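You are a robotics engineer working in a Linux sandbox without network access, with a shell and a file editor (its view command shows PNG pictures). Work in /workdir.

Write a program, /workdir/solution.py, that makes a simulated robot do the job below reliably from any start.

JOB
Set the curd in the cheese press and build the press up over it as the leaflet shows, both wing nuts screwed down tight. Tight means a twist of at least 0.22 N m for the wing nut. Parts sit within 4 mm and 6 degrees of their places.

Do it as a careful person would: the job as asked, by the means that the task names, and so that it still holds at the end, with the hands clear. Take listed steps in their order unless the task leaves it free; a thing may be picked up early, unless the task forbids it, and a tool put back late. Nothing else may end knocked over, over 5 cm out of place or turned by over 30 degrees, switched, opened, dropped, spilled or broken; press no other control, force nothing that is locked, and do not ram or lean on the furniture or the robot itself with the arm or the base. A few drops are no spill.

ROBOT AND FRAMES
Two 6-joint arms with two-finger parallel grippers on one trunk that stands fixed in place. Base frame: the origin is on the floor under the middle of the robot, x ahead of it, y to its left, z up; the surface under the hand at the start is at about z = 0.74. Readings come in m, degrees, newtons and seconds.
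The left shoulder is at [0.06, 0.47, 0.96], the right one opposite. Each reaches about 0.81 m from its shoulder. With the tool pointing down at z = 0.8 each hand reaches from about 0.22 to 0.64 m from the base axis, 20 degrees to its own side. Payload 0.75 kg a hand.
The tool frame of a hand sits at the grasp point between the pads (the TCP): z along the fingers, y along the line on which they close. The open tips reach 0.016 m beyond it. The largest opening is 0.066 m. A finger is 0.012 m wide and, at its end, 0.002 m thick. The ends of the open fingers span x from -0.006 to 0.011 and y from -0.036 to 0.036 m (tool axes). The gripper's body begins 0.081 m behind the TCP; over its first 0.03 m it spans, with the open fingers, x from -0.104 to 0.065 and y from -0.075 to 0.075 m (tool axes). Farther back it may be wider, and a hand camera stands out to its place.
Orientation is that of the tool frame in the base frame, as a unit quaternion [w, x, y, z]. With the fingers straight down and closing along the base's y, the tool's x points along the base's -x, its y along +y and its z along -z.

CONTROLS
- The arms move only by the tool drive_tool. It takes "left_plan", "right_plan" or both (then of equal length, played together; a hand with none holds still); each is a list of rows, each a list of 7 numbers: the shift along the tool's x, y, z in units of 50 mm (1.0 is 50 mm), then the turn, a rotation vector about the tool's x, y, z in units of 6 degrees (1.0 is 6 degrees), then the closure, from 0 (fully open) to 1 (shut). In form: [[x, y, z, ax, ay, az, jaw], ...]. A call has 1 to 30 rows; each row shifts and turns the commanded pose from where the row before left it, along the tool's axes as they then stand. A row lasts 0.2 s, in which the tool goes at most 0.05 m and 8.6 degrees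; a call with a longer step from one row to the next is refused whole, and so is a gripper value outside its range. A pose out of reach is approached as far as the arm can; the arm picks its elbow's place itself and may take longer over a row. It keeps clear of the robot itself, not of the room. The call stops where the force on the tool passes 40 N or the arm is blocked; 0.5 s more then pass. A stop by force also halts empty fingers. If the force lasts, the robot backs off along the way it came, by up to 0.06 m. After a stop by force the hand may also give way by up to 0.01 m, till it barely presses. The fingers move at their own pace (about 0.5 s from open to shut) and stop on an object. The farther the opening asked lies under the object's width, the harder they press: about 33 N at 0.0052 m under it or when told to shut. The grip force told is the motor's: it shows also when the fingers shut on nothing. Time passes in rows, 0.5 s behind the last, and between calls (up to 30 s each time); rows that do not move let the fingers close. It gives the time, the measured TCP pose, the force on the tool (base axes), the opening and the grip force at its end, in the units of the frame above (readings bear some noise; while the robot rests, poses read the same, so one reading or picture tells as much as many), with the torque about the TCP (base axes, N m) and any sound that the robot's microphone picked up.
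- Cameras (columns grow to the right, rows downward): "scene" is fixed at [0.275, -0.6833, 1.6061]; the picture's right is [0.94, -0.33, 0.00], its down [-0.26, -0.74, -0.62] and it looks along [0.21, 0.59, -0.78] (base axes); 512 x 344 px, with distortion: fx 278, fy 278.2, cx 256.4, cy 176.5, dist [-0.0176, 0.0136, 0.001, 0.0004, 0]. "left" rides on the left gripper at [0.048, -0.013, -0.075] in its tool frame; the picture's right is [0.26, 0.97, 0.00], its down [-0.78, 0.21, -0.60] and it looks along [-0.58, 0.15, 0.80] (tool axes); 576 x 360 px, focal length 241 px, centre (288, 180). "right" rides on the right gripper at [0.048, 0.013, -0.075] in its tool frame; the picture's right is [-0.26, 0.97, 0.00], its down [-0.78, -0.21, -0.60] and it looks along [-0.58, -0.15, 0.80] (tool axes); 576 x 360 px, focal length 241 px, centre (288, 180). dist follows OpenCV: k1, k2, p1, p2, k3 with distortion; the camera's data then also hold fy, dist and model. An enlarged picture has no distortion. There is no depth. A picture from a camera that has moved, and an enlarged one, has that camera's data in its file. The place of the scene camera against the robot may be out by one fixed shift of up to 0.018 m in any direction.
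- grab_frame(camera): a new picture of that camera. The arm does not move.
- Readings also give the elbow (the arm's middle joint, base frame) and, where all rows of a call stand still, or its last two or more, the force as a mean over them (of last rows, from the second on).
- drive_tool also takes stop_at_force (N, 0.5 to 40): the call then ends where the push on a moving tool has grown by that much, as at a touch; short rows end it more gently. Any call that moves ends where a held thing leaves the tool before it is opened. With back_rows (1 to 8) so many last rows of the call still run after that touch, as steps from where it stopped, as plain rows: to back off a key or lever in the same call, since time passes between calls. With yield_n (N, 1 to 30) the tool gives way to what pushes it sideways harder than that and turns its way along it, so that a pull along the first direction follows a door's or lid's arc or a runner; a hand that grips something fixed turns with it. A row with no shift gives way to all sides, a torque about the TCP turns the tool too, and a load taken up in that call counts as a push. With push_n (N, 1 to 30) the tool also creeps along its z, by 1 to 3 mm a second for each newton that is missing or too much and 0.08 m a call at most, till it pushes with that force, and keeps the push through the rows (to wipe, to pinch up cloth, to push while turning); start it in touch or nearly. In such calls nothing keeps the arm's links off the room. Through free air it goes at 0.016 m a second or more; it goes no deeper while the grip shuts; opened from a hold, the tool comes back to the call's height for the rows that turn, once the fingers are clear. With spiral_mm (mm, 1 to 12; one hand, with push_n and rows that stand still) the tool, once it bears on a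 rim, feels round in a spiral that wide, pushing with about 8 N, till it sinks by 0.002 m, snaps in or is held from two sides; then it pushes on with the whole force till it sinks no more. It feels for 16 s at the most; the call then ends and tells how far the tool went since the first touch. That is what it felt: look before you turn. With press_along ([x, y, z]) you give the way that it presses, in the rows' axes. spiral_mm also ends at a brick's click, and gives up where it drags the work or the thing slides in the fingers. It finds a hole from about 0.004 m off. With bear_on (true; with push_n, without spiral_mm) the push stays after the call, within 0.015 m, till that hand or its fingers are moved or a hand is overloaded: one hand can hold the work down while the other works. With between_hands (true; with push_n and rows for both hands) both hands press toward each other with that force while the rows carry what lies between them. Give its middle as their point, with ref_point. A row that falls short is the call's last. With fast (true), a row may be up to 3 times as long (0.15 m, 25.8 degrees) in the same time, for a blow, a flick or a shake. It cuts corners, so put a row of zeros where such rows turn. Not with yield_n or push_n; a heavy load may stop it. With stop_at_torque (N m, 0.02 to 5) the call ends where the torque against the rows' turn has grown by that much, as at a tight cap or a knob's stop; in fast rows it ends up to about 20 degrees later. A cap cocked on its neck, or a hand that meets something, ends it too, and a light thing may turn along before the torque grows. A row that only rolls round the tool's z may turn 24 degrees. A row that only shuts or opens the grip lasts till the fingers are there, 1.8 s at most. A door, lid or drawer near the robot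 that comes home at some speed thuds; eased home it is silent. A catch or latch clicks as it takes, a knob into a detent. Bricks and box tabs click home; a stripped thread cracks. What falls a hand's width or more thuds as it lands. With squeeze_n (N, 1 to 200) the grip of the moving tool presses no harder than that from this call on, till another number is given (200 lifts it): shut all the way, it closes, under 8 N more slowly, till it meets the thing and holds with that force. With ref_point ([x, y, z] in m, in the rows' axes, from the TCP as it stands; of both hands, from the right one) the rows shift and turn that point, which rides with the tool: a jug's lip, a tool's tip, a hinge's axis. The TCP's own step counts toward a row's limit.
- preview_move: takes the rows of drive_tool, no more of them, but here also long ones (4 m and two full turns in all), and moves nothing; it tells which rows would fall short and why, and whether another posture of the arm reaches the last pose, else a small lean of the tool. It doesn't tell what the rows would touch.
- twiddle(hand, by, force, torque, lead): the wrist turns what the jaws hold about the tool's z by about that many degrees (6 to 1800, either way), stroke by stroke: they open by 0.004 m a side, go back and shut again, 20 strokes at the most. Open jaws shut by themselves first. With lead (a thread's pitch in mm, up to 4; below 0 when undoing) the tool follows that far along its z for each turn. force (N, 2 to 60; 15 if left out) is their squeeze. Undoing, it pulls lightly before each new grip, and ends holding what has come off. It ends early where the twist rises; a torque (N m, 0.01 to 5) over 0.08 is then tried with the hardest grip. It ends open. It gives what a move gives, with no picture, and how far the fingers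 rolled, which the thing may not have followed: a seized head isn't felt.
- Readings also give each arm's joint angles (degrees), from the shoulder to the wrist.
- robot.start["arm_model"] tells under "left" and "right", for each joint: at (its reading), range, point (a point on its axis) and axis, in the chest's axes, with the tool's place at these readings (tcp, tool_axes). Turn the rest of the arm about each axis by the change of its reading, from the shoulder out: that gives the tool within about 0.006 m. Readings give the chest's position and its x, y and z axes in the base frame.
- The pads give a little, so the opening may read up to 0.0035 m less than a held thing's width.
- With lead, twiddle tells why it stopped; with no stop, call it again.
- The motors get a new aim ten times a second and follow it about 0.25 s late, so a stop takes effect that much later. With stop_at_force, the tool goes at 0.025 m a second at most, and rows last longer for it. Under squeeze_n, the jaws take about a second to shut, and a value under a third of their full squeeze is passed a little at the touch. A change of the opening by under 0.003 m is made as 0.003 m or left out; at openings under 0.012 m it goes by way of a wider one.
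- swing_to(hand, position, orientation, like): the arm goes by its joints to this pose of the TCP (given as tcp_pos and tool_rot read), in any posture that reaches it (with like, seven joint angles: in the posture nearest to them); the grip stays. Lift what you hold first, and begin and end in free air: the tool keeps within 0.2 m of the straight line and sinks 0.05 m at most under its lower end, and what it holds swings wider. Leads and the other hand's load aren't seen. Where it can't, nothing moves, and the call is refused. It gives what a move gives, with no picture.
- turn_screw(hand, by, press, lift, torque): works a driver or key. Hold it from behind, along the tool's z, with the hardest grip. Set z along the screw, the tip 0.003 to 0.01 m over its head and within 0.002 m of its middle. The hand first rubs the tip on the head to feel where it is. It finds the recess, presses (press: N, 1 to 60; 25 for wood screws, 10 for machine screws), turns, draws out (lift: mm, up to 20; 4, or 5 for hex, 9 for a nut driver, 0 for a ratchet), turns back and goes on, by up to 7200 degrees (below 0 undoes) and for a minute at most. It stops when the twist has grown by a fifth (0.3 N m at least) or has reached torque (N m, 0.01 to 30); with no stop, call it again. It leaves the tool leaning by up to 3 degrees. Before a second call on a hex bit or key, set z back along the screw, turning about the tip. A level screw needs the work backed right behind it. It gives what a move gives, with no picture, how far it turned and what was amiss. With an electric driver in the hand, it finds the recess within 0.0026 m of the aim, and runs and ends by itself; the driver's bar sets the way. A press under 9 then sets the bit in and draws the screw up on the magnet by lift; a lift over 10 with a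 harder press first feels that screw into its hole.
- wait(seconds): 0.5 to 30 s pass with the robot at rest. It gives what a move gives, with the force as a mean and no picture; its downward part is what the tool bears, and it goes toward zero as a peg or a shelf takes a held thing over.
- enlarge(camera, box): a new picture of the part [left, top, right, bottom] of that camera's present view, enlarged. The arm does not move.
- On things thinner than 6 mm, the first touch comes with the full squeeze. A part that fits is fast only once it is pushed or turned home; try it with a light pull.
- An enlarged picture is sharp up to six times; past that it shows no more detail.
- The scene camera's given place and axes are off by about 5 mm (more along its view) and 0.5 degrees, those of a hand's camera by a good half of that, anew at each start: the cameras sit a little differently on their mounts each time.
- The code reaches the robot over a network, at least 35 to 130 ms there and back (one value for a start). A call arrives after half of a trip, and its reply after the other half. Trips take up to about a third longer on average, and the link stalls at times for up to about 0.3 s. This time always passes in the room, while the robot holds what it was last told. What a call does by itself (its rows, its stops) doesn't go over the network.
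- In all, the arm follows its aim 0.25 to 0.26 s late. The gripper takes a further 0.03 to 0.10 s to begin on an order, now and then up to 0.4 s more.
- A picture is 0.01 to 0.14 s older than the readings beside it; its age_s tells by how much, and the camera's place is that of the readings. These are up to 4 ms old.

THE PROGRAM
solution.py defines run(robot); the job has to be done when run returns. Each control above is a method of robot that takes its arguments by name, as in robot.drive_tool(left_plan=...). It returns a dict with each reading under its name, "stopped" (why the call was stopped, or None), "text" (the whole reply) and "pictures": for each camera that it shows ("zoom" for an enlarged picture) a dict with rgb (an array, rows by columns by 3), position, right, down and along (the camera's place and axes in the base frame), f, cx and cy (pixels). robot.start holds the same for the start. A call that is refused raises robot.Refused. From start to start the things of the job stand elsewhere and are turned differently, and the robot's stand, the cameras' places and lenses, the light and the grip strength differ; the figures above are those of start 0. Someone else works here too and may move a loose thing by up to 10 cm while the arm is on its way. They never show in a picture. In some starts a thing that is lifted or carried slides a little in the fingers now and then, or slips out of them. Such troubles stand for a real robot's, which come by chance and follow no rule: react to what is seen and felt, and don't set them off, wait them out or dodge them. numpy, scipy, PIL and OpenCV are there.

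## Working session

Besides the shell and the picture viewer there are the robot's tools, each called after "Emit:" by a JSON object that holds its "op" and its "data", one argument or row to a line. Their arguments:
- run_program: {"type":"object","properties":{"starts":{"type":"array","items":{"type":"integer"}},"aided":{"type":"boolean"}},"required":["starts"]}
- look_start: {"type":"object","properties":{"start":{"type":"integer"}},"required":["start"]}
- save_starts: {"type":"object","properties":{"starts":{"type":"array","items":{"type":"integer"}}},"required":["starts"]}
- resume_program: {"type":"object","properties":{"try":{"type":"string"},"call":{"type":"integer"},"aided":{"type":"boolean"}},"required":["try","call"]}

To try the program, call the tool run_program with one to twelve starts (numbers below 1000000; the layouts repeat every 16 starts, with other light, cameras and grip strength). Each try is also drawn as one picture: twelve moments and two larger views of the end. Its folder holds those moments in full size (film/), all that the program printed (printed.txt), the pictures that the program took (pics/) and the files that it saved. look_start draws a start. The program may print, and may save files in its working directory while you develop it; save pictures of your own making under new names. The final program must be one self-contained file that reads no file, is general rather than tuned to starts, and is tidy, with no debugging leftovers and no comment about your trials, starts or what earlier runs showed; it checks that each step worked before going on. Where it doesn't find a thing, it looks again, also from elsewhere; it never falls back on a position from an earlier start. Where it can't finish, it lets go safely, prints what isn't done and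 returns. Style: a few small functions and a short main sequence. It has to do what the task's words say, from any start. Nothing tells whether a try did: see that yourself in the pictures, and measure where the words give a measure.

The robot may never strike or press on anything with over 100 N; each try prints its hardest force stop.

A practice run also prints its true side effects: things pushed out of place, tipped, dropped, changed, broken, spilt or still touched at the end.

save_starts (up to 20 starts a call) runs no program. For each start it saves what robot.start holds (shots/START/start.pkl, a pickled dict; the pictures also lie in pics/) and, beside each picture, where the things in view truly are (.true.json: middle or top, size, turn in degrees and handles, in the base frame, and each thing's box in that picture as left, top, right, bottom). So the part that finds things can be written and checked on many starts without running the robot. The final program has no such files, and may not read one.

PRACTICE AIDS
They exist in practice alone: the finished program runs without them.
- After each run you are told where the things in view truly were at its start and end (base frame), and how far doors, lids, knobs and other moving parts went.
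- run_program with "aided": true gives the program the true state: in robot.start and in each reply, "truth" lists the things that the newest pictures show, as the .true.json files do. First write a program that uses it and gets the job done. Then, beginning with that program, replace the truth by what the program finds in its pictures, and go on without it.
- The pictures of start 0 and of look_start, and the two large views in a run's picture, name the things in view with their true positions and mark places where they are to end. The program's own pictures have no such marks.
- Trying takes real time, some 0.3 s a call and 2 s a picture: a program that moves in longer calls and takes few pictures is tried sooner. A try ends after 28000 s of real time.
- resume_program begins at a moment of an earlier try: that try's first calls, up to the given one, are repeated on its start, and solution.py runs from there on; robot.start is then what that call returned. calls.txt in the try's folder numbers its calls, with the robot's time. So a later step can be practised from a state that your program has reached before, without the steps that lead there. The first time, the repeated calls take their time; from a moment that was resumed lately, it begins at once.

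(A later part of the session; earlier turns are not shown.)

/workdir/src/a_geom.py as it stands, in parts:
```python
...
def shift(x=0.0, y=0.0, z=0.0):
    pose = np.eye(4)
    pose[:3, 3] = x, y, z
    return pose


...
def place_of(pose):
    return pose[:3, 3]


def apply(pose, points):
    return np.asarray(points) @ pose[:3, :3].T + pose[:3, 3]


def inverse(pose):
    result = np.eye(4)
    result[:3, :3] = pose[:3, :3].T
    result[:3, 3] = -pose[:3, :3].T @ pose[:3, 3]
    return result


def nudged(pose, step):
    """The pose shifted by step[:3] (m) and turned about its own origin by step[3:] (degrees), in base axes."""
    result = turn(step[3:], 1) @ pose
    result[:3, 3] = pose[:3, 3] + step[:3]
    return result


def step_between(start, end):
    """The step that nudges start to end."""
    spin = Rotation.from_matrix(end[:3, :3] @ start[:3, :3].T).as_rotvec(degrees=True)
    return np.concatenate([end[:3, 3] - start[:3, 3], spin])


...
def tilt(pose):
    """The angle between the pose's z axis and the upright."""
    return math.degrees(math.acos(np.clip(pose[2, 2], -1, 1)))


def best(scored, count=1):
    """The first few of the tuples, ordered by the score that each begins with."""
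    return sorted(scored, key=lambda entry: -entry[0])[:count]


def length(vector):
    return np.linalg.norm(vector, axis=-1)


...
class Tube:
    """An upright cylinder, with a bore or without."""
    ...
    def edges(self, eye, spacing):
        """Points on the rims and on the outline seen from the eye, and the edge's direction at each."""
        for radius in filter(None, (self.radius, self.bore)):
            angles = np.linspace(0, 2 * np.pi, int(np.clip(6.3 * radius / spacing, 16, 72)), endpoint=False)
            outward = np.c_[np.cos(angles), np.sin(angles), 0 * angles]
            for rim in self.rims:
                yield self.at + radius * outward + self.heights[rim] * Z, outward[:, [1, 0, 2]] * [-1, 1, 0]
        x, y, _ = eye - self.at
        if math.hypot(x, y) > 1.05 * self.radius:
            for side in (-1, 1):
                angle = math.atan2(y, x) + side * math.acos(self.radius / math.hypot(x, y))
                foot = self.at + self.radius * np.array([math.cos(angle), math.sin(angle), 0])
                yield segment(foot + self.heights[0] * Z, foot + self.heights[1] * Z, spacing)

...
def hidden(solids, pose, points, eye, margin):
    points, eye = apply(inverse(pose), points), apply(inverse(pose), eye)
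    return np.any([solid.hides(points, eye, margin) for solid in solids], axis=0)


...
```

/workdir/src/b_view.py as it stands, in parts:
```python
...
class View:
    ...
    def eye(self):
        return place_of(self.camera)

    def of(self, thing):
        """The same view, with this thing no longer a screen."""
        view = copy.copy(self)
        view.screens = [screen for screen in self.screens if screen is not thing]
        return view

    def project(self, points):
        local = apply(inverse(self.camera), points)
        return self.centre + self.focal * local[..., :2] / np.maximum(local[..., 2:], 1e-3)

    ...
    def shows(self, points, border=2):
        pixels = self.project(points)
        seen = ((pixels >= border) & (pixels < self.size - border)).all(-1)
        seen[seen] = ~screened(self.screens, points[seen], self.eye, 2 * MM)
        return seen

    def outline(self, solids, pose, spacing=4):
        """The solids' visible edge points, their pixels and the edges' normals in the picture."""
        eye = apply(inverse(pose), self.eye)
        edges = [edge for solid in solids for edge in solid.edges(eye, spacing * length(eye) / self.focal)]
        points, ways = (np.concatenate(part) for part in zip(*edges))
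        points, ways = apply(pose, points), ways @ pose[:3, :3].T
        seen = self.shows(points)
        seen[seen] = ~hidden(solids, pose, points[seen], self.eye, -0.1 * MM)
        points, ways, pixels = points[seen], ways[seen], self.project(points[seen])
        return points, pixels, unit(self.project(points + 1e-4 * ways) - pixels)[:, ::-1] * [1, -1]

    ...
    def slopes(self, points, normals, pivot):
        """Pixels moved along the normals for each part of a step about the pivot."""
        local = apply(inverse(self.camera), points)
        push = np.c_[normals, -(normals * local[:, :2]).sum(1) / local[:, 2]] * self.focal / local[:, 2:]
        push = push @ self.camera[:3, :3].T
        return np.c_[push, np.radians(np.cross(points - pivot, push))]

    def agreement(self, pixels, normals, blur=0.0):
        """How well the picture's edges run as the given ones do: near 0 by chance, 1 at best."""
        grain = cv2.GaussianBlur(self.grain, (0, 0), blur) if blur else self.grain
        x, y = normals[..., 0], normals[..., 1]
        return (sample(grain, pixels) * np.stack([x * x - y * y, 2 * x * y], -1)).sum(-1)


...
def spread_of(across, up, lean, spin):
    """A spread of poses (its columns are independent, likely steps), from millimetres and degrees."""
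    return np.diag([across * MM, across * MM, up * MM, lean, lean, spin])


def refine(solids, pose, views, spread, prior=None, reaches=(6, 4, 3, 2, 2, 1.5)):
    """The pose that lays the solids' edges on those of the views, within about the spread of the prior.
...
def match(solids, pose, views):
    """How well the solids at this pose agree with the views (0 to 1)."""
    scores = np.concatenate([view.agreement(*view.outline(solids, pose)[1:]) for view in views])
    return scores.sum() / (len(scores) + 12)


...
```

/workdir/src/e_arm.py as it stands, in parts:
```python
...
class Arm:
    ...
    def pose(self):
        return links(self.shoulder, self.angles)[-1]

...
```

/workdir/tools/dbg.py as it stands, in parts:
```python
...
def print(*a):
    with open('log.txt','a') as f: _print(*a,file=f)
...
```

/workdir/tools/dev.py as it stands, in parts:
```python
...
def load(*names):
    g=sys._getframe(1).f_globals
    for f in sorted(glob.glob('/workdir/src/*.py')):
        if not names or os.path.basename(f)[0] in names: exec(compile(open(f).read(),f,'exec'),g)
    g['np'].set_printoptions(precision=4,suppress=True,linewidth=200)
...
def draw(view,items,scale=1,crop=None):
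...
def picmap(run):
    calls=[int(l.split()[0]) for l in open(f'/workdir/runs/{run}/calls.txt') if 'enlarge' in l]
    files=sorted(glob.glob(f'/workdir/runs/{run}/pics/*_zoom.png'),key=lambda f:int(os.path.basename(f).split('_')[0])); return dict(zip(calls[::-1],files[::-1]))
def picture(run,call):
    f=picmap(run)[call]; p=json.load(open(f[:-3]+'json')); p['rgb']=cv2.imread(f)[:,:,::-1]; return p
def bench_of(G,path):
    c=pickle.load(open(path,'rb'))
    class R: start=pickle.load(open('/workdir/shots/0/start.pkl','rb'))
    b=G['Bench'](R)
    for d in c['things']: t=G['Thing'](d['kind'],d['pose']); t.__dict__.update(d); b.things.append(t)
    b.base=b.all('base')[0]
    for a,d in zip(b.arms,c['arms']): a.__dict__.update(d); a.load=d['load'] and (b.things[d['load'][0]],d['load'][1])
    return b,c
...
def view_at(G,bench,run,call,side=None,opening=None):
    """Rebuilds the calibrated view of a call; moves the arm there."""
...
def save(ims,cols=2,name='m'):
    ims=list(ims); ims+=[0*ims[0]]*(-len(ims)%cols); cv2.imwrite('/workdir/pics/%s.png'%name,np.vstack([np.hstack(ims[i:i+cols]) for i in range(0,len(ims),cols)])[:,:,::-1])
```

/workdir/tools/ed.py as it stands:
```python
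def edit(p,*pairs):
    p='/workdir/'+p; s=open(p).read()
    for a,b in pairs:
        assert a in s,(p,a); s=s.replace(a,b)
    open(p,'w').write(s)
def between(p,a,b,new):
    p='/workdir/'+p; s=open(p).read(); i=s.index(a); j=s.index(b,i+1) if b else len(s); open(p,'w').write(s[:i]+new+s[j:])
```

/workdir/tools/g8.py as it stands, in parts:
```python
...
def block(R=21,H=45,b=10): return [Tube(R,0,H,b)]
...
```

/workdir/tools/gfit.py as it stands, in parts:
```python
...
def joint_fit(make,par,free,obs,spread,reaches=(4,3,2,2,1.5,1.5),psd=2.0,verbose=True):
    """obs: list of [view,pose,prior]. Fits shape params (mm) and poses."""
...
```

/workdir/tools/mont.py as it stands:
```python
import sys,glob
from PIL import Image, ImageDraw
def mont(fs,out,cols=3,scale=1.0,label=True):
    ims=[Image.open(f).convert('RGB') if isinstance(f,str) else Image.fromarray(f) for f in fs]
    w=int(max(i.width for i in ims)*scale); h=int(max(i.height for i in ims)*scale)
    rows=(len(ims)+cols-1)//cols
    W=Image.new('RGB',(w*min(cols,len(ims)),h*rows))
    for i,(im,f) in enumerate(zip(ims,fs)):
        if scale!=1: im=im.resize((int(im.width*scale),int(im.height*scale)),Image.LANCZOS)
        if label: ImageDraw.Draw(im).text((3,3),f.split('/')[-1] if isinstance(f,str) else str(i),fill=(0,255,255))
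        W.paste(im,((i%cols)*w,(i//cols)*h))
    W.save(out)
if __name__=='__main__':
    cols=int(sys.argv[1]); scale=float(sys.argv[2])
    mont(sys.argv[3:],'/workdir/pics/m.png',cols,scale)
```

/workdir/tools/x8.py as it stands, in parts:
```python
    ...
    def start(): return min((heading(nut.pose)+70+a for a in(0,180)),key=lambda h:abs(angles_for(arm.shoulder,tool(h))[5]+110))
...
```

```bash
cd /workdir && python3 - <<'EOF'
import sys; sys.path.insert(0,'tools')
from ed import *
edit('src/a_geom.py',("16, 72)), endpoint","16, 96)), endpoint"))
edit('src/b_view.py',("""        seen = self.shows(points)
        seen[seen] = ~hidden(solids""","""        strides = np.minimum(length(np.diff(self.project(points), axis=0, prepend=0)), 12)
        seen = np.diff(np.cumsum(strides) // np.clip(strides.sum() / 300, spacing / 2, 10), prepend=-1) > 0
        seen[seen] = self.shows(points[seen])
        seen[seen] = ~hidden(solids"""))
EOF
cat > tools/h2.py <<'EOF'
from gfit import *
load()
def make(R=49,F=47.2,D=2,I=45.2,C=47,CR=45): return [Tube(R,0,75,F),Tube(R-1,1,75-D,I,rims=()),Tube(I,75-D-.01,75-D,rims=(1,)) if 0 else Tube(I+.01,75-D-.01,75-D,I-.01,rims=(1,)),Tube(CR,1,C,rims=(1,))]
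def make(R=49,F=47.2,D=2,I=45.2,C=47,CR=45): return [Tube(R,0,75,F),Tube(F+.3,1,75-D,I,rims=(1,)),Tube(CR,1,C,rims=(1,))]
obs=[]
rng=np.random.default_rng(0)
for run,ck,calls in (('028_start5','ck0291',(287,291,302,326)),('028_start5','ck0432',(428,432)),('028_start1','ck0281',(277,281,290)),('028_start6','ck0354',(350,354,368))):
    b,c=bench_of(globals(),glob.glob(f'runs/{run}/{ck}*')[0])
    for call in calls:
        v,arm=view_at(globals(),b,run,call,'left',0.003); t=arm.load[0]; v=v.of(t); S=make()
        sp=spread_of(3,2,3,.1); fits=[]
        for k in range(25):
            p,_=refine(S,nudged(t.pose,sp@rng.normal(size=6)*(k>0)),[v],sp,t.pose,(12,8,6,4,3,2,2)); fits.append((match(S,p,[v]),p))
        print(run,call,['%.2f'%f[0] for f in best(fits,8)],'first %.2f'%fits[0][0],step_between(t.pose,best(fits)[0][1])*U)
        obs.append([v,best(fits)[0][1],best(fits)[0][1]])
par=joint_fit(make,dict(R=49,F=47.2,D=2,I=45.2,C=47,CR=45),['F','D','I','C','CR'],obs,[.003]*3+[3,3,.1],reaches=(5,4,3,3,2,2,2))
save([draw(o[0],[(make(**par),o[1])],1.4) for o in obs[::3]])
EOF
OMP_NUM_THREADS=1 python3 tools/h2.py
```

```text
028_start5 287 ['0.57', '0.57', '0.56', '0.56', '0.51', '0.48', '0.46', '0.46'] first 0.57 [ 0.5254  0.0031 -1.618   0.1343 -0.0348  0.    ]
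028_start5 291 ['0.53', '0.51', '0.50', '0.50', '0.50', '0.49', '0.48', '0.47'] first 0.53 [ 0.0272 -0.1019 -1.7584  0.1272  1.2491 -0.0001]
028_start5 302 ['0.54', '0.53', '0.53', '0.52', '0.51', '0.51', '0.49', '0.48'] first 0.54 [-0.3928  1.2583 -0.7541  1.0096  1.2344 -0.0002]
028_start5 326 ['0.49', '0.48', '0.46', '0.46', '0.46', '0.46', '0.46', '0.46'] first 0.46 [ 0.0431  0.6554 -2.2132  1.9258 -0.5625 -0.003 ]
028_start5 428 ['0.60', '0.59', '0.57', '0.54', '0.54', '0.53', '0.50', '0.49'] first 0.60 [0.0498 0.0089 0.0531 0.0508 0.1473 0.    ]
028_start5 432 ['0.61', '0.61', '0.55', '0.54', '0.54', '0.52', '0.50', '0.49'] first 0.61 [ 0.4055  0.0169 -1.8047  0.1155  0.4135 -0.    ]
028_start1 277 ['0.59', '0.58', '0.58', '0.58', '0.44', '0.39', '0.39', '0.36'] first 0.58 [-0.8896 -0.5941  1.5218 -0.532   0.8258  0.0001]
028_start1 281 ['0.63', '0.60', '0.60', '0.60', '0.60', '0.60', '0.60', '0.57'] first 0.60 [-0.766  -0.4701  1.8846 -0.244   0.4645 -0.    ]
028_start1 290 ['0.56', '0.55', '0.55', '0.53', '0.53', '0.49', '0.46', '0.44'] first 0.53 [ 1.3359  0.4074  0.2443 -0.4237  0.1253  0.0001]
028_start6 350 ['0.54', '0.48', '0.48', '0.47', '0.47', '0.47', '0.46', '0.44'] first 0.47 [ 0.4223 -4.3949 -1.1174 -3.1852 -0.0575 -0.0009]
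028_start6 354 ['0.48', '0.47', '0.46', '0.43', '0.41', '0.40', '0.39', '0.39'] first 0.43 [-1.3731 -3.9482  2.057   3.1671 -2.4271  0.0059]
028_start6 368 ['0.49', '0.49', '0.43', '0.43', '0.43', '0.41', '0.40', '0.39'] first 0.43 [-1.4116 -4.0608  0.657  -2.4614  1.2015 -0.0234]
{'F': '46.70+-0.07', 'D': '2.70+-0.08', 'I': '45.21+-0.07', 'C': '46.25+-0.41', 'CR': '44.95+-0.23'}
```

View /workdir/pics/m.png

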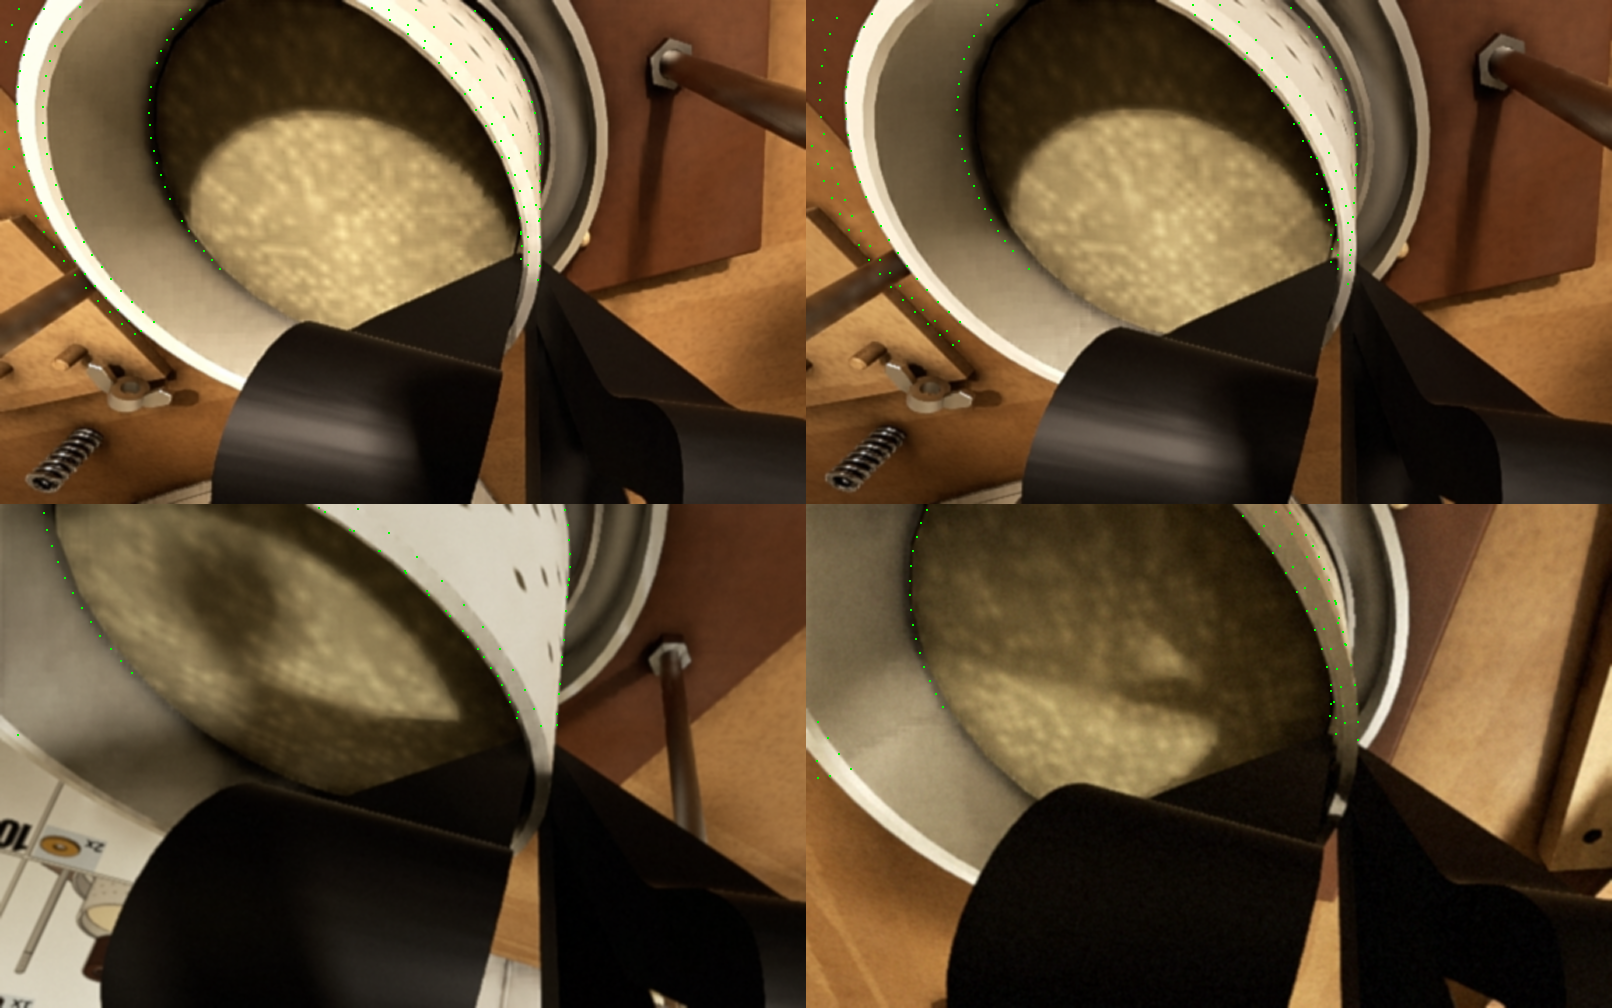

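```bash
cd /workdir && cat >> src/b_view.py <<'EOF'


def scatter(solids, pose, views, spread, count):
    """Of many poses drawn from the spread, a few that suit the views well and lie apart."""
    draws = CHANCE.normal(size=(2500, 6)) * CHANCE.uniform(0.4, 1.6, (2500, 1))
    steps, scores, marks = draws @ spread.T, -0.004 * length(draws) ** 2, []
    for view in views:
        points, pixels, normals = (part[::1 + len(part) // 100] for part in view.outline(solids, pose))
        moves = np.stack([steps @ view.slopes(points, np.tile(way, (len(points), 1)), place_of(pose)).T for way in np.eye(2)], -1)
        scores += view.agreement(pixels + moves, normals, 2).sum(1) / (len(points) + 3) / len(views)
        marks.append((moves * normals).sum(-1))
    marks, chosen = np.concatenate(marks, 1), []
    for _ in range(count):
        chosen.append(scores.argmax())
        scores[abs(marks - marks[chosen[-1]]).max(1, initial=0) < 5] = -np.inf
    return [nudged(pose, step) for step in steps[chosen]]
EOF
cat > tools/h2.py <<'EOF'
from gfit import *
load()
def make(R=49,F=46.8,D=2.4,I=45.2,C=47,CR=45): return [Tube(R,0,75,F),Tube(F+.3,1,75-D,I,rims=(1,)),Tube(CR,1,C,rims=(1,))]
obs=[]
for run,ck,calls in (('028_start5','ck0291',(287,291,302,326)),('028_start5','ck0432',(428,432)),('028_start1','ck0281',(277,281,290)),('028_start6','ck0354',(350,354,368))):
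    b,c=bench_of(globals(),glob.glob(f'runs/{run}/{ck}*')[0])
    for call in calls:
        v,arm=view_at(globals(),b,run,call,'left',0.003); t=arm.load[0]; v=v.of(t); S=make()
        g=[g for g in GRIPS['hoop'] if abs(tilt(g.pose)-tilt(inverse(arm.load[1])))<5]; g=min(g,key=lambda g:abs(step_between(g.pose,inverse(arm.load[1]))[3:]).sum())
        guess=arm.pose@inverse(g.pose); slip=1.5
        axes, pads = arm.pose[:3, :3], arm.pose @ shift(0.0037, 0, 0.012)
        shifts, spins = axes * [slip, slip / 3, slip] * MM, axes * [1.5 * slip, 4, 0.8 * slip]
        sp = np.block([[shifts, np.cross(np.radians(spins.T), place_of(guess - pads)).T], [0 * spins, spins]])
        t0=time.time(); st=scatter(S,guess,[v],sp,6); t1=time.time()
        fits=[(match(S,p,[v]),p) for p in (refine(S,p,[v],sp,guess,(8,6,4,3,2,2))[0] for p in st+[guess])]
        p=best(fits)[0][1]
        print(run,call,['%.2f'%f[0] for f in fits],(np.linalg.solve(sp,step_between(guess,p))).round(1),'%.2f %.2f'%(t1-t0,time.time()-t1))
        obs.append([v,p,p])
par=joint_fit(make,dict(R=49,F=46.8,D=2.4,I=45.2,C=47,CR=45),['F','D','I','C','CR'],obs,[.003]*3+[3,3,.1],reaches=(5,4,3,3,2,2,2))
save([draw(o[0],[(make(**par),o[1])],1.4) for o in obs[::3]])
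EOF
OMP_NUM_THREADS=1 python3 tools/h2.py
```

```text
028_start5 287 ['0.64', '0.56', '0.67', '0.59', '0.63', '0.63', '0.35'] [ 0.5  1.7  0.4 -1.4  0.4  0.2] 0.02 0.29
028_start5 291 ['0.60', '0.62', '0.63', '0.54', '0.60', '0.52', '0.49'] [-0.1  0.9  2.4 -0.8 -0.1 -0. ] 0.02 0.32
028_start5 302 ['0.62', '0.61', '0.61', '0.59', '0.56', '0.48', '0.41'] [ 0.3  0.5  0.9 -0.8 -0.   0.2] 0.02 0.31
028_start5 326 ['0.52', '0.50', '0.52', '0.50', '0.51', '0.56', '0.31'] [ 0.8  0.1  1.4 -1.2  0.3  0.5] 0.02 0.35
028_start5 428 ['0.73', '0.73', '0.73', '0.68', '0.68', '0.65', '0.64'] [ 0.1  0.5  1.  -0.4  0.1  0. ] 0.02 0.31
028_start5 432 ['0.70', '0.63', '0.63', '0.70', '0.63', '0.70', '0.65'] [ 0.1  0.5  1.  -0.4  0.1  0. ] 0.02 0.32
028_start1 277 ['0.67', '0.65', '0.68', '0.65', '0.68', '0.65', '0.65'] [-0.4 -0.3 -0.5 -0.   0.  -0.2] 0.02 0.25
028_start1 281 ['0.72', '0.67', '0.67', '0.72', '0.67', '0.67', '0.67'] [-0.3 -0.3 -0.4  0.   0.1 -0.1] 0.02 0.24
028_start1 290 ['0.69', '0.65', '0.69', '0.65', '0.65', '0.69', '0.68'] [-0.5 -0.4 -0.5  0.  -0.2 -0.2] 0.01 0.24
028_start6 350 ['0.48', '0.50', '0.41', '0.48', '0.50', '0.48', '0.49'] [-0.2  0.2 -0.1 -0.2  0.6 -0.2] 0.02 0.24
028_start6 354 ['0.50', '0.49', '0.50', '0.50', '0.44', '0.50', '0.47'] [0.  0.1 0.  0.1 1.2 0. ] 0.02 0.24
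028_start6 368 ['0.47', '0.47', '0.49', '0.47', '0.48', '0.45', '0.46'] [ 0.4 -0.2  0.1  0.5  1.3  0.4] 0.02 0.23
{'F': '46.58+-0.06', 'D': '2.72+-0.09', 'I': '45.20+-0.06', 'C': '46.54+-0.35', 'CR': '45.18+-0.22'}
```

View /workdir/pics/m.png

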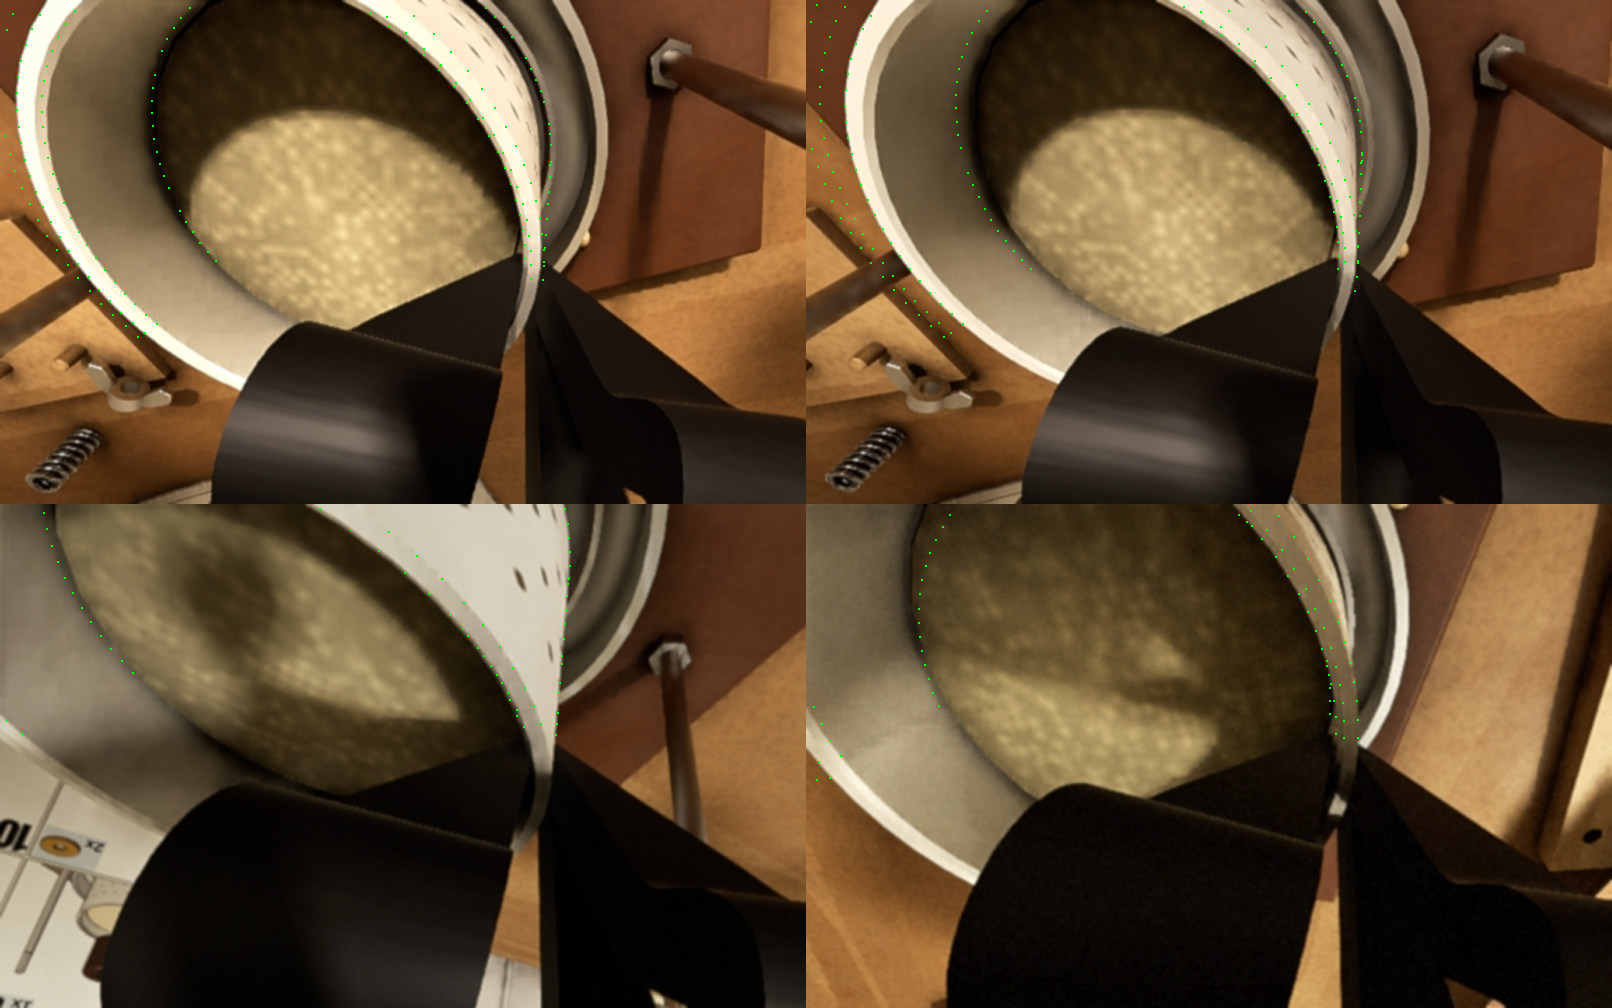

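```bash
cd /workdir && sed -i 's/slip=1.5/slip=4/; s/axes \* \[slip, slip \/ 3, slip\] \* MM, axes \* \[1.5 \* slip, 4, 0.8 \* slip\]/axes * [2, 0.7, 4] * MM, axes * [2, 4, 1.2]/; s/scatter(S,guess,\[v\],sp,6)/[p for k in range(6) for p in scatter(S,guess,[v],sp,5)]/; s/for f in fits\],/for f in best(fits,6)],/' tools/h2.py && OMP_NUM_THREADS=1 python3 tools/h2.py
```

```text
028_start5 287 ['0.68', '0.68', '0.68', '0.67', '0.67', '0.66'] [ 0.3  0.6  0.7 -1.   0.4  0.1] 0.13 1.49
028_start5 291 ['0.66', '0.64', '0.64', '0.64', '0.64', '0.64'] [-0.   0.4  1.3 -0.4  0.1 -0. ] 0.12 1.37
028_start5 302 ['0.63', '0.63', '0.63', '0.63', '0.63', '0.63'] [-0.   0.4  1.2 -0.4  0.  -0. ] 0.12 1.34
028_start5 326 ['0.62', '0.62', '0.62', '0.61', '0.61', '0.61'] [-0.1  0.5  2.2 -0.6  0.2 -0.1] 0.12 1.38
028_start5 428 ['0.73', '0.73', '0.73', '0.73', '0.73', '0.73'] [ 0.1  0.3  0.4 -0.3  0.2  0.1] 0.12 1.38
028_start5 432 ['0.70', '0.70', '0.70', '0.70', '0.70', '0.70'] [ 0.   0.4  0.4 -0.4  0.2 -0. ] 0.11 1.37
028_start1 277 ['0.69', '0.69', '0.69', '0.69', '0.68', '0.68'] [-0.3 -0.3 -0.2 -0.   0.  -0.2] 0.10 1.19
028_start1 281 ['0.72', '0.72', '0.72', '0.72', '0.72', '0.72'] [-0.3 -0.2 -0.3 -0.   0.  -0.1] 0.10 1.17
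028_start1 290 ['0.73', '0.72', '0.72', '0.70', '0.69', '0.69'] [-0.3 -0.3 -0.2 -0.  -0.3 -0.2] 0.09 1.16
028_start6 350 ['0.55', '0.54', '0.54', '0.54', '0.50', '0.49'] [ 0.3  0.  -0.3  0.   1.7  0.2] 0.11 1.24
028_start6 354 ['0.61', '0.57', '0.56', '0.56', '0.51', '0.50'] [ 0.7  0.4 -0.5 -0.5  2.3  0.2] 0.12 1.17
028_start6 368 ['0.54', '0.54', '0.54', '0.54', '0.54', '0.54'] [ 0.6  0.2 -0.6 -0.2  1.5  0.2] 0.11 1.15
{'F': '46.55+-0.06', 'D': '2.88+-0.08', 'I': '45.16+-0.05', 'C': '47.17+-0.29', 'CR': '45.05+-0.17'}
```

View /workdir/pics/m.png

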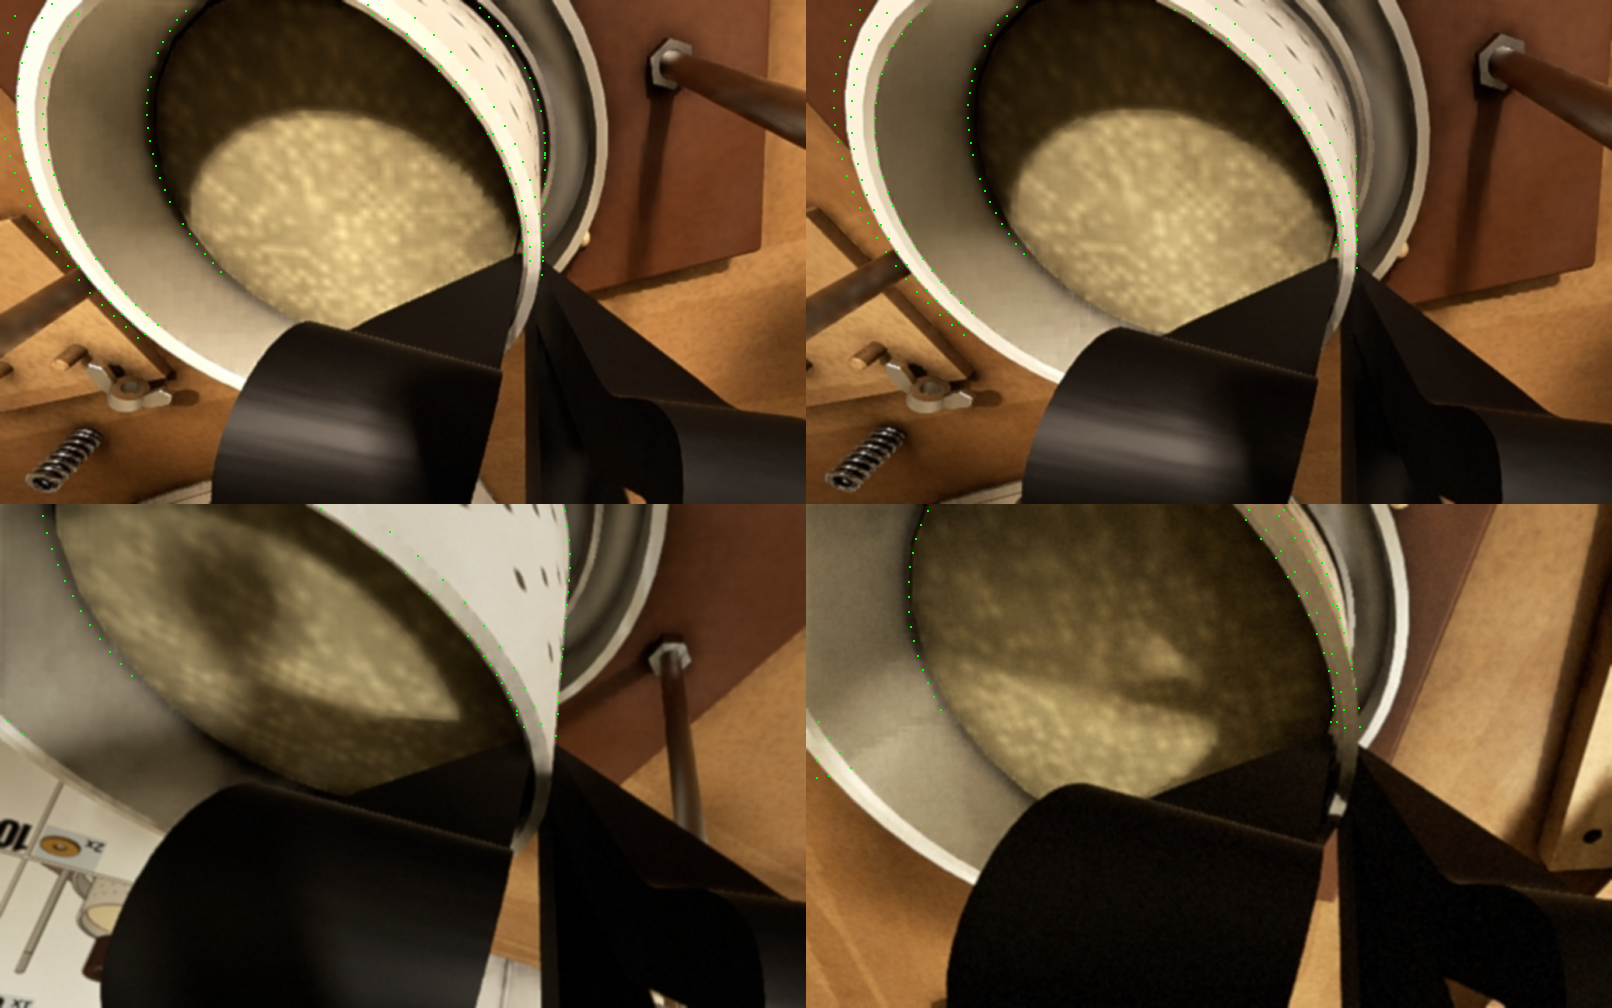

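```bash
cd /workdir && cat > tools/h3.py <<'EOF'
from gfit import *
load()
def make(R=49,F=46.6,D=2.8,I=45.2,C=47,CR=45): return [Tube(R,0,75,F),Tube(F+.3,1,75-D,I,rims=(1,)),Tube(CR,1,C,rims=(1,))]
run='028_start5'; b,c=bench_of(globals(),glob.glob(f'runs/{run}/ck0291*')[0])
v,arm=view_at(globals(),b,run,287,'left',0.003); t=arm.load[0]; v=v.of(t); S=make()
print(v.focal,v.centre,v.size)
far=np.array([(17,100),(22,48),(42,0),(30,190),(110,311),(245,391)])/1.4
near=np.array([(541,230),(497,105),(440,42)])/1.4
curd=np.array([(157,100),(178,20),(180,200),(300,313)])/1.4
def res(x):
    P=nudged(t.pose,np.r_[x[:3]*1e-3,x[3:5],0]); out=[]
    a=np.linspace(0,6.283,3000)
    for pts,R,z in ((far,49,75),(curd,45,47),(near[:1],49,75)):
        px=v.project(apply(P,np.c_[R*np.cos(a),R*np.sin(a),z+0*a]*1e-3)); out+=list(spatial.cKDTree(px).query(pts)[0])
    return np.array(out)
r=optimize.least_squares(res,[0,0,-3,0.1,0.1],diff_step=0.03,x_scale=1); print(r.x,r.fun)
P=nudged(t.pose,np.r_[r.x[:3]*1e-3,r.x[3:5],0]); print(match(S,P,[v]))
sp=spread_of(2,2,2,.1); Q,_=refine(S,P,[v],sp,P,(3,2,2,2)); print(match(S,Q,[v]),step_between(t.pose,Q)*U)
g=np.clip(length(v.grain)*255,0,255).astype(np.uint8); g=cv2.resize(np.dstack([g]*3),None,fx=1.6,fy=1.6)
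save([draw(v,[(S,P)],1.6),draw(v,[(S,Q)],1.6),g])
EOF
OMP_NUM_THREADS=1 python3 tools/h3.py
```

```text
316.6 [377.4 235.7] [576 360]
[-0.9057  2.6363 -1.4247  1.8772  2.9314] [3.2856 1.8414 1.2073 2.0176 5.4686 0.5967 2.4503 3.6208 1.9528 2.9258 0.9644]
0.444517958918224
0.5527238389942944 [ 0.2382  1.9197 -1.8409  1.5494  2.1223  0.0045]
```

View /workdir/pics/m.png

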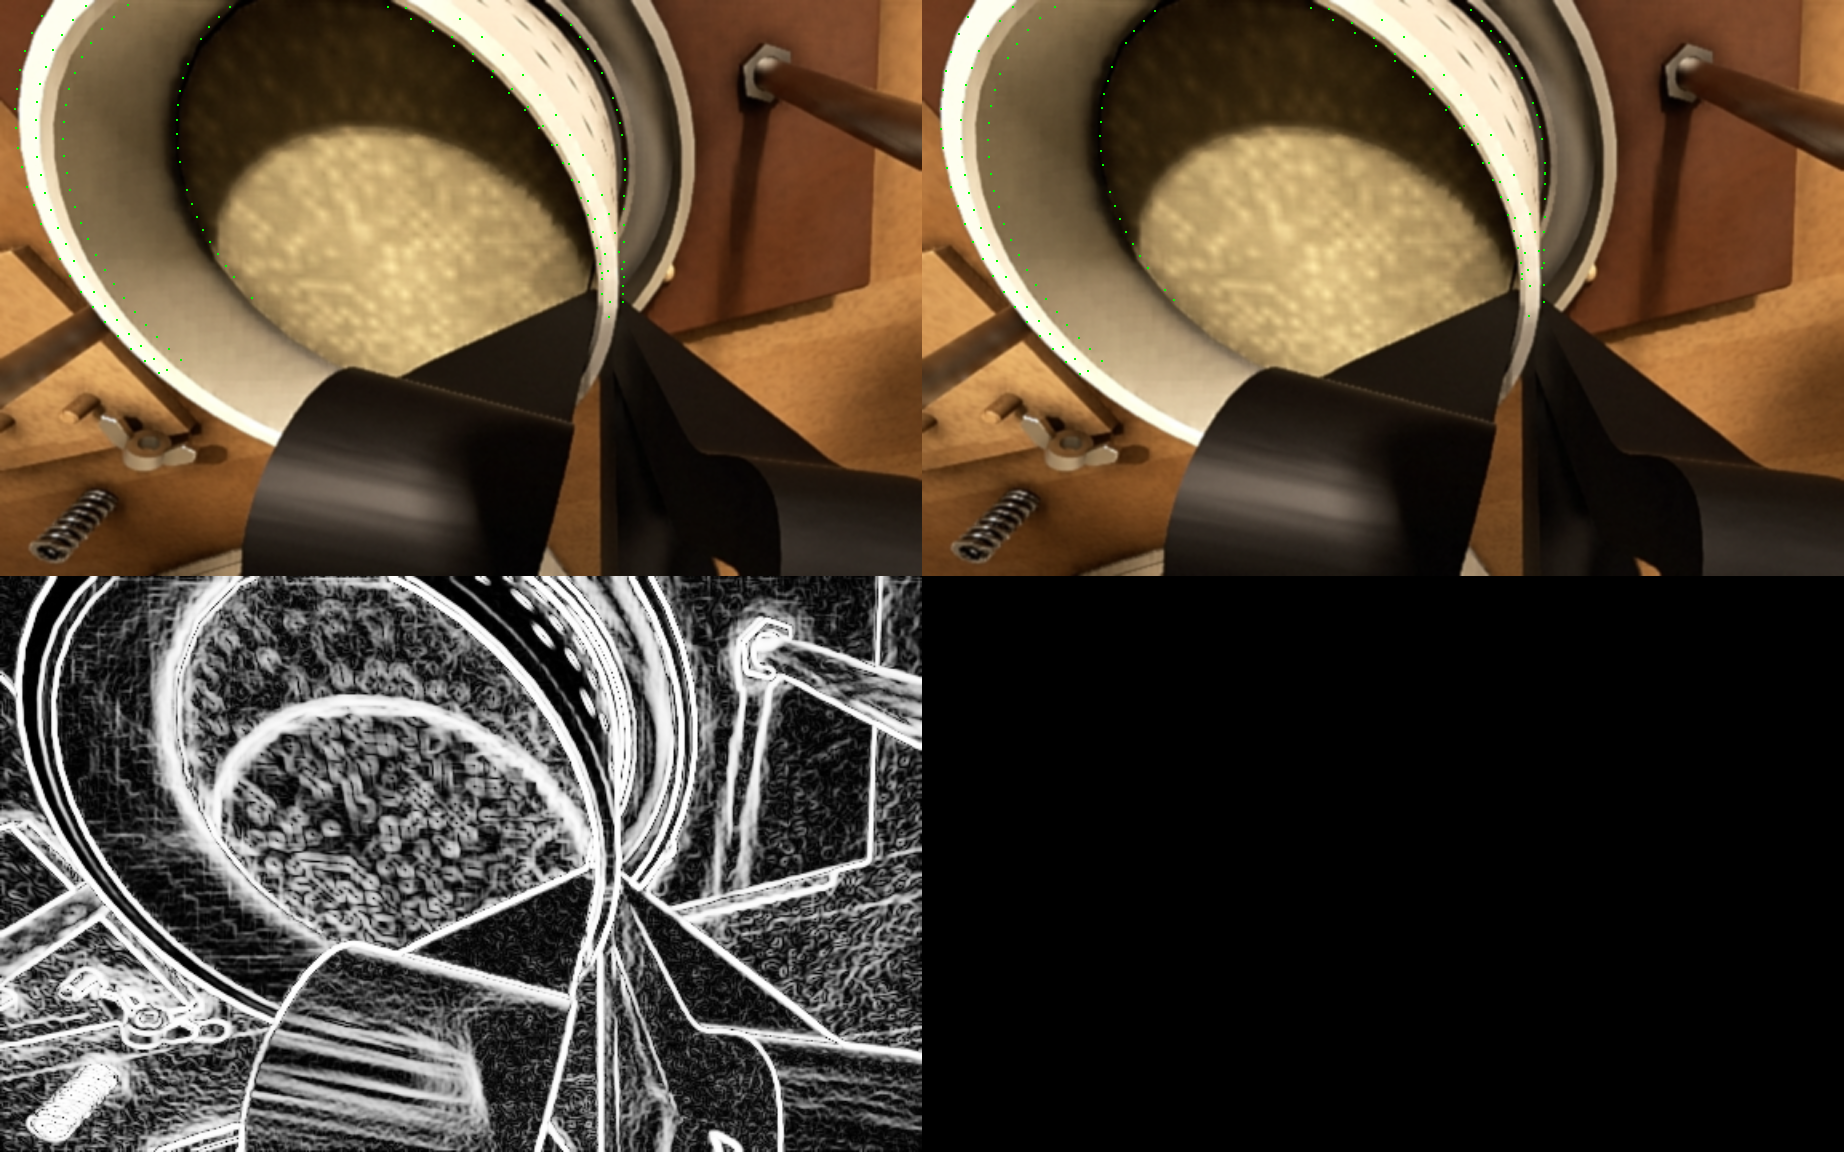

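```bash
cd /workdir && python3 - <<'EOF'
import json,glob,collections
S=collections.defaultdict(set)
for f in glob.glob('shots/*/pics/*.true.json'):
    d=json.load(open(f)); d=d if isinstance(d,list) else d.get('things',d)
    for t in d:
        if isinstance(t,dict): S[t['name']].add(tuple(t.get('size',())))
for k,v in S.items(): print(k,sorted(v)[:6],len(v))
import pickle
for n in (0,1,5,6): 
    s=pickle.load(open(f'shots/{n}/start.pkl','rb')); print({k:{a:b for a,b in p.items() if a in('f','fy','cx','cy','dist','model')} for k,p in s['pictures'].items() if k!='scene'})
EOF
cat runs/028_start5/pics/$(python3 -c "
import sys; sys.path.insert(0,'tools')
from dev import *; print(os.path.basename(picmap('028_start5')[287])[:-3])")json
```

```text
press base [(0.26, 0.17, 0.233)] 1
whey dish [(0.14, 0.14, 0.024)] 1
curd hoop [(0.098, 0.098, 0.075)] 1
round follower [(0.089, 0.089, 0.032)] 1
pusher block [(0.044, 0.042, 0.045)] 1
cross bar [(0.236, 0.034, 0.018)] 1
coil spring [(0.018, 0.018, 0.04)] 1
brass washer [(0.026, 0.026, 0.003)] 1
wing nut [(0.041, 0.017, 0.021)] 1
press parts board [(0.22, 0.1, 0.022)] 1
leaflet [(0.42, 0.193, 0.265)] 1
{'right': {'f': 241.3, 'cx': 288.0, 'cy': 180.0}, 'left': {'f': 241.3, 'cx': 288.0, 'cy': 180.0}}
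{'right': {'f': 241.3, 'cx': 288.0, 'cy': 180.0}, 'left': {'f': 241.3, 'cx': 288.0, 'cy': 180.0}}
{'right': {'f': 241.3, 'cx': 288.0, 'cy': 180.0}, 'left': {'f': 241.3, 'cx': 288.0, 'cy': 180.0}}
{'right': {'f': 241.3, 'cx': 288.0, 'cy': 180.0}, 'left': {'f': 241.3, 'cx': 288.0, 'cy': 180.0}}
{"position": [0.3971, 0.0672, 0.9387], "right": [0.2878, 0.9577, -0.003], "down": [0.7624, -0.2272, 0.6059], "along": [0.5796, -0.1767, -0.7955], "f": 316.6, "cx": 377.9, "cy": 236.2, "age_s": 0.043}
```

```bash
cd /workdir && python3 - <<'EOF'
import sys; sys.path.insert(0,'tools')
from dev import *
p=picture('028_start5',287)['rgb']; q=picture('028_start5',281)['rgb']; r=picture('028_start5',279)['rgb']
f=lambda a:cv2.resize(a,(900,560),interpolation=cv2.INTER_CUBIC)
save([f(p[:140,:225]),f(p[:140,210:435]),f(q),f(r)])
EOF
```

```text
(no output)
```

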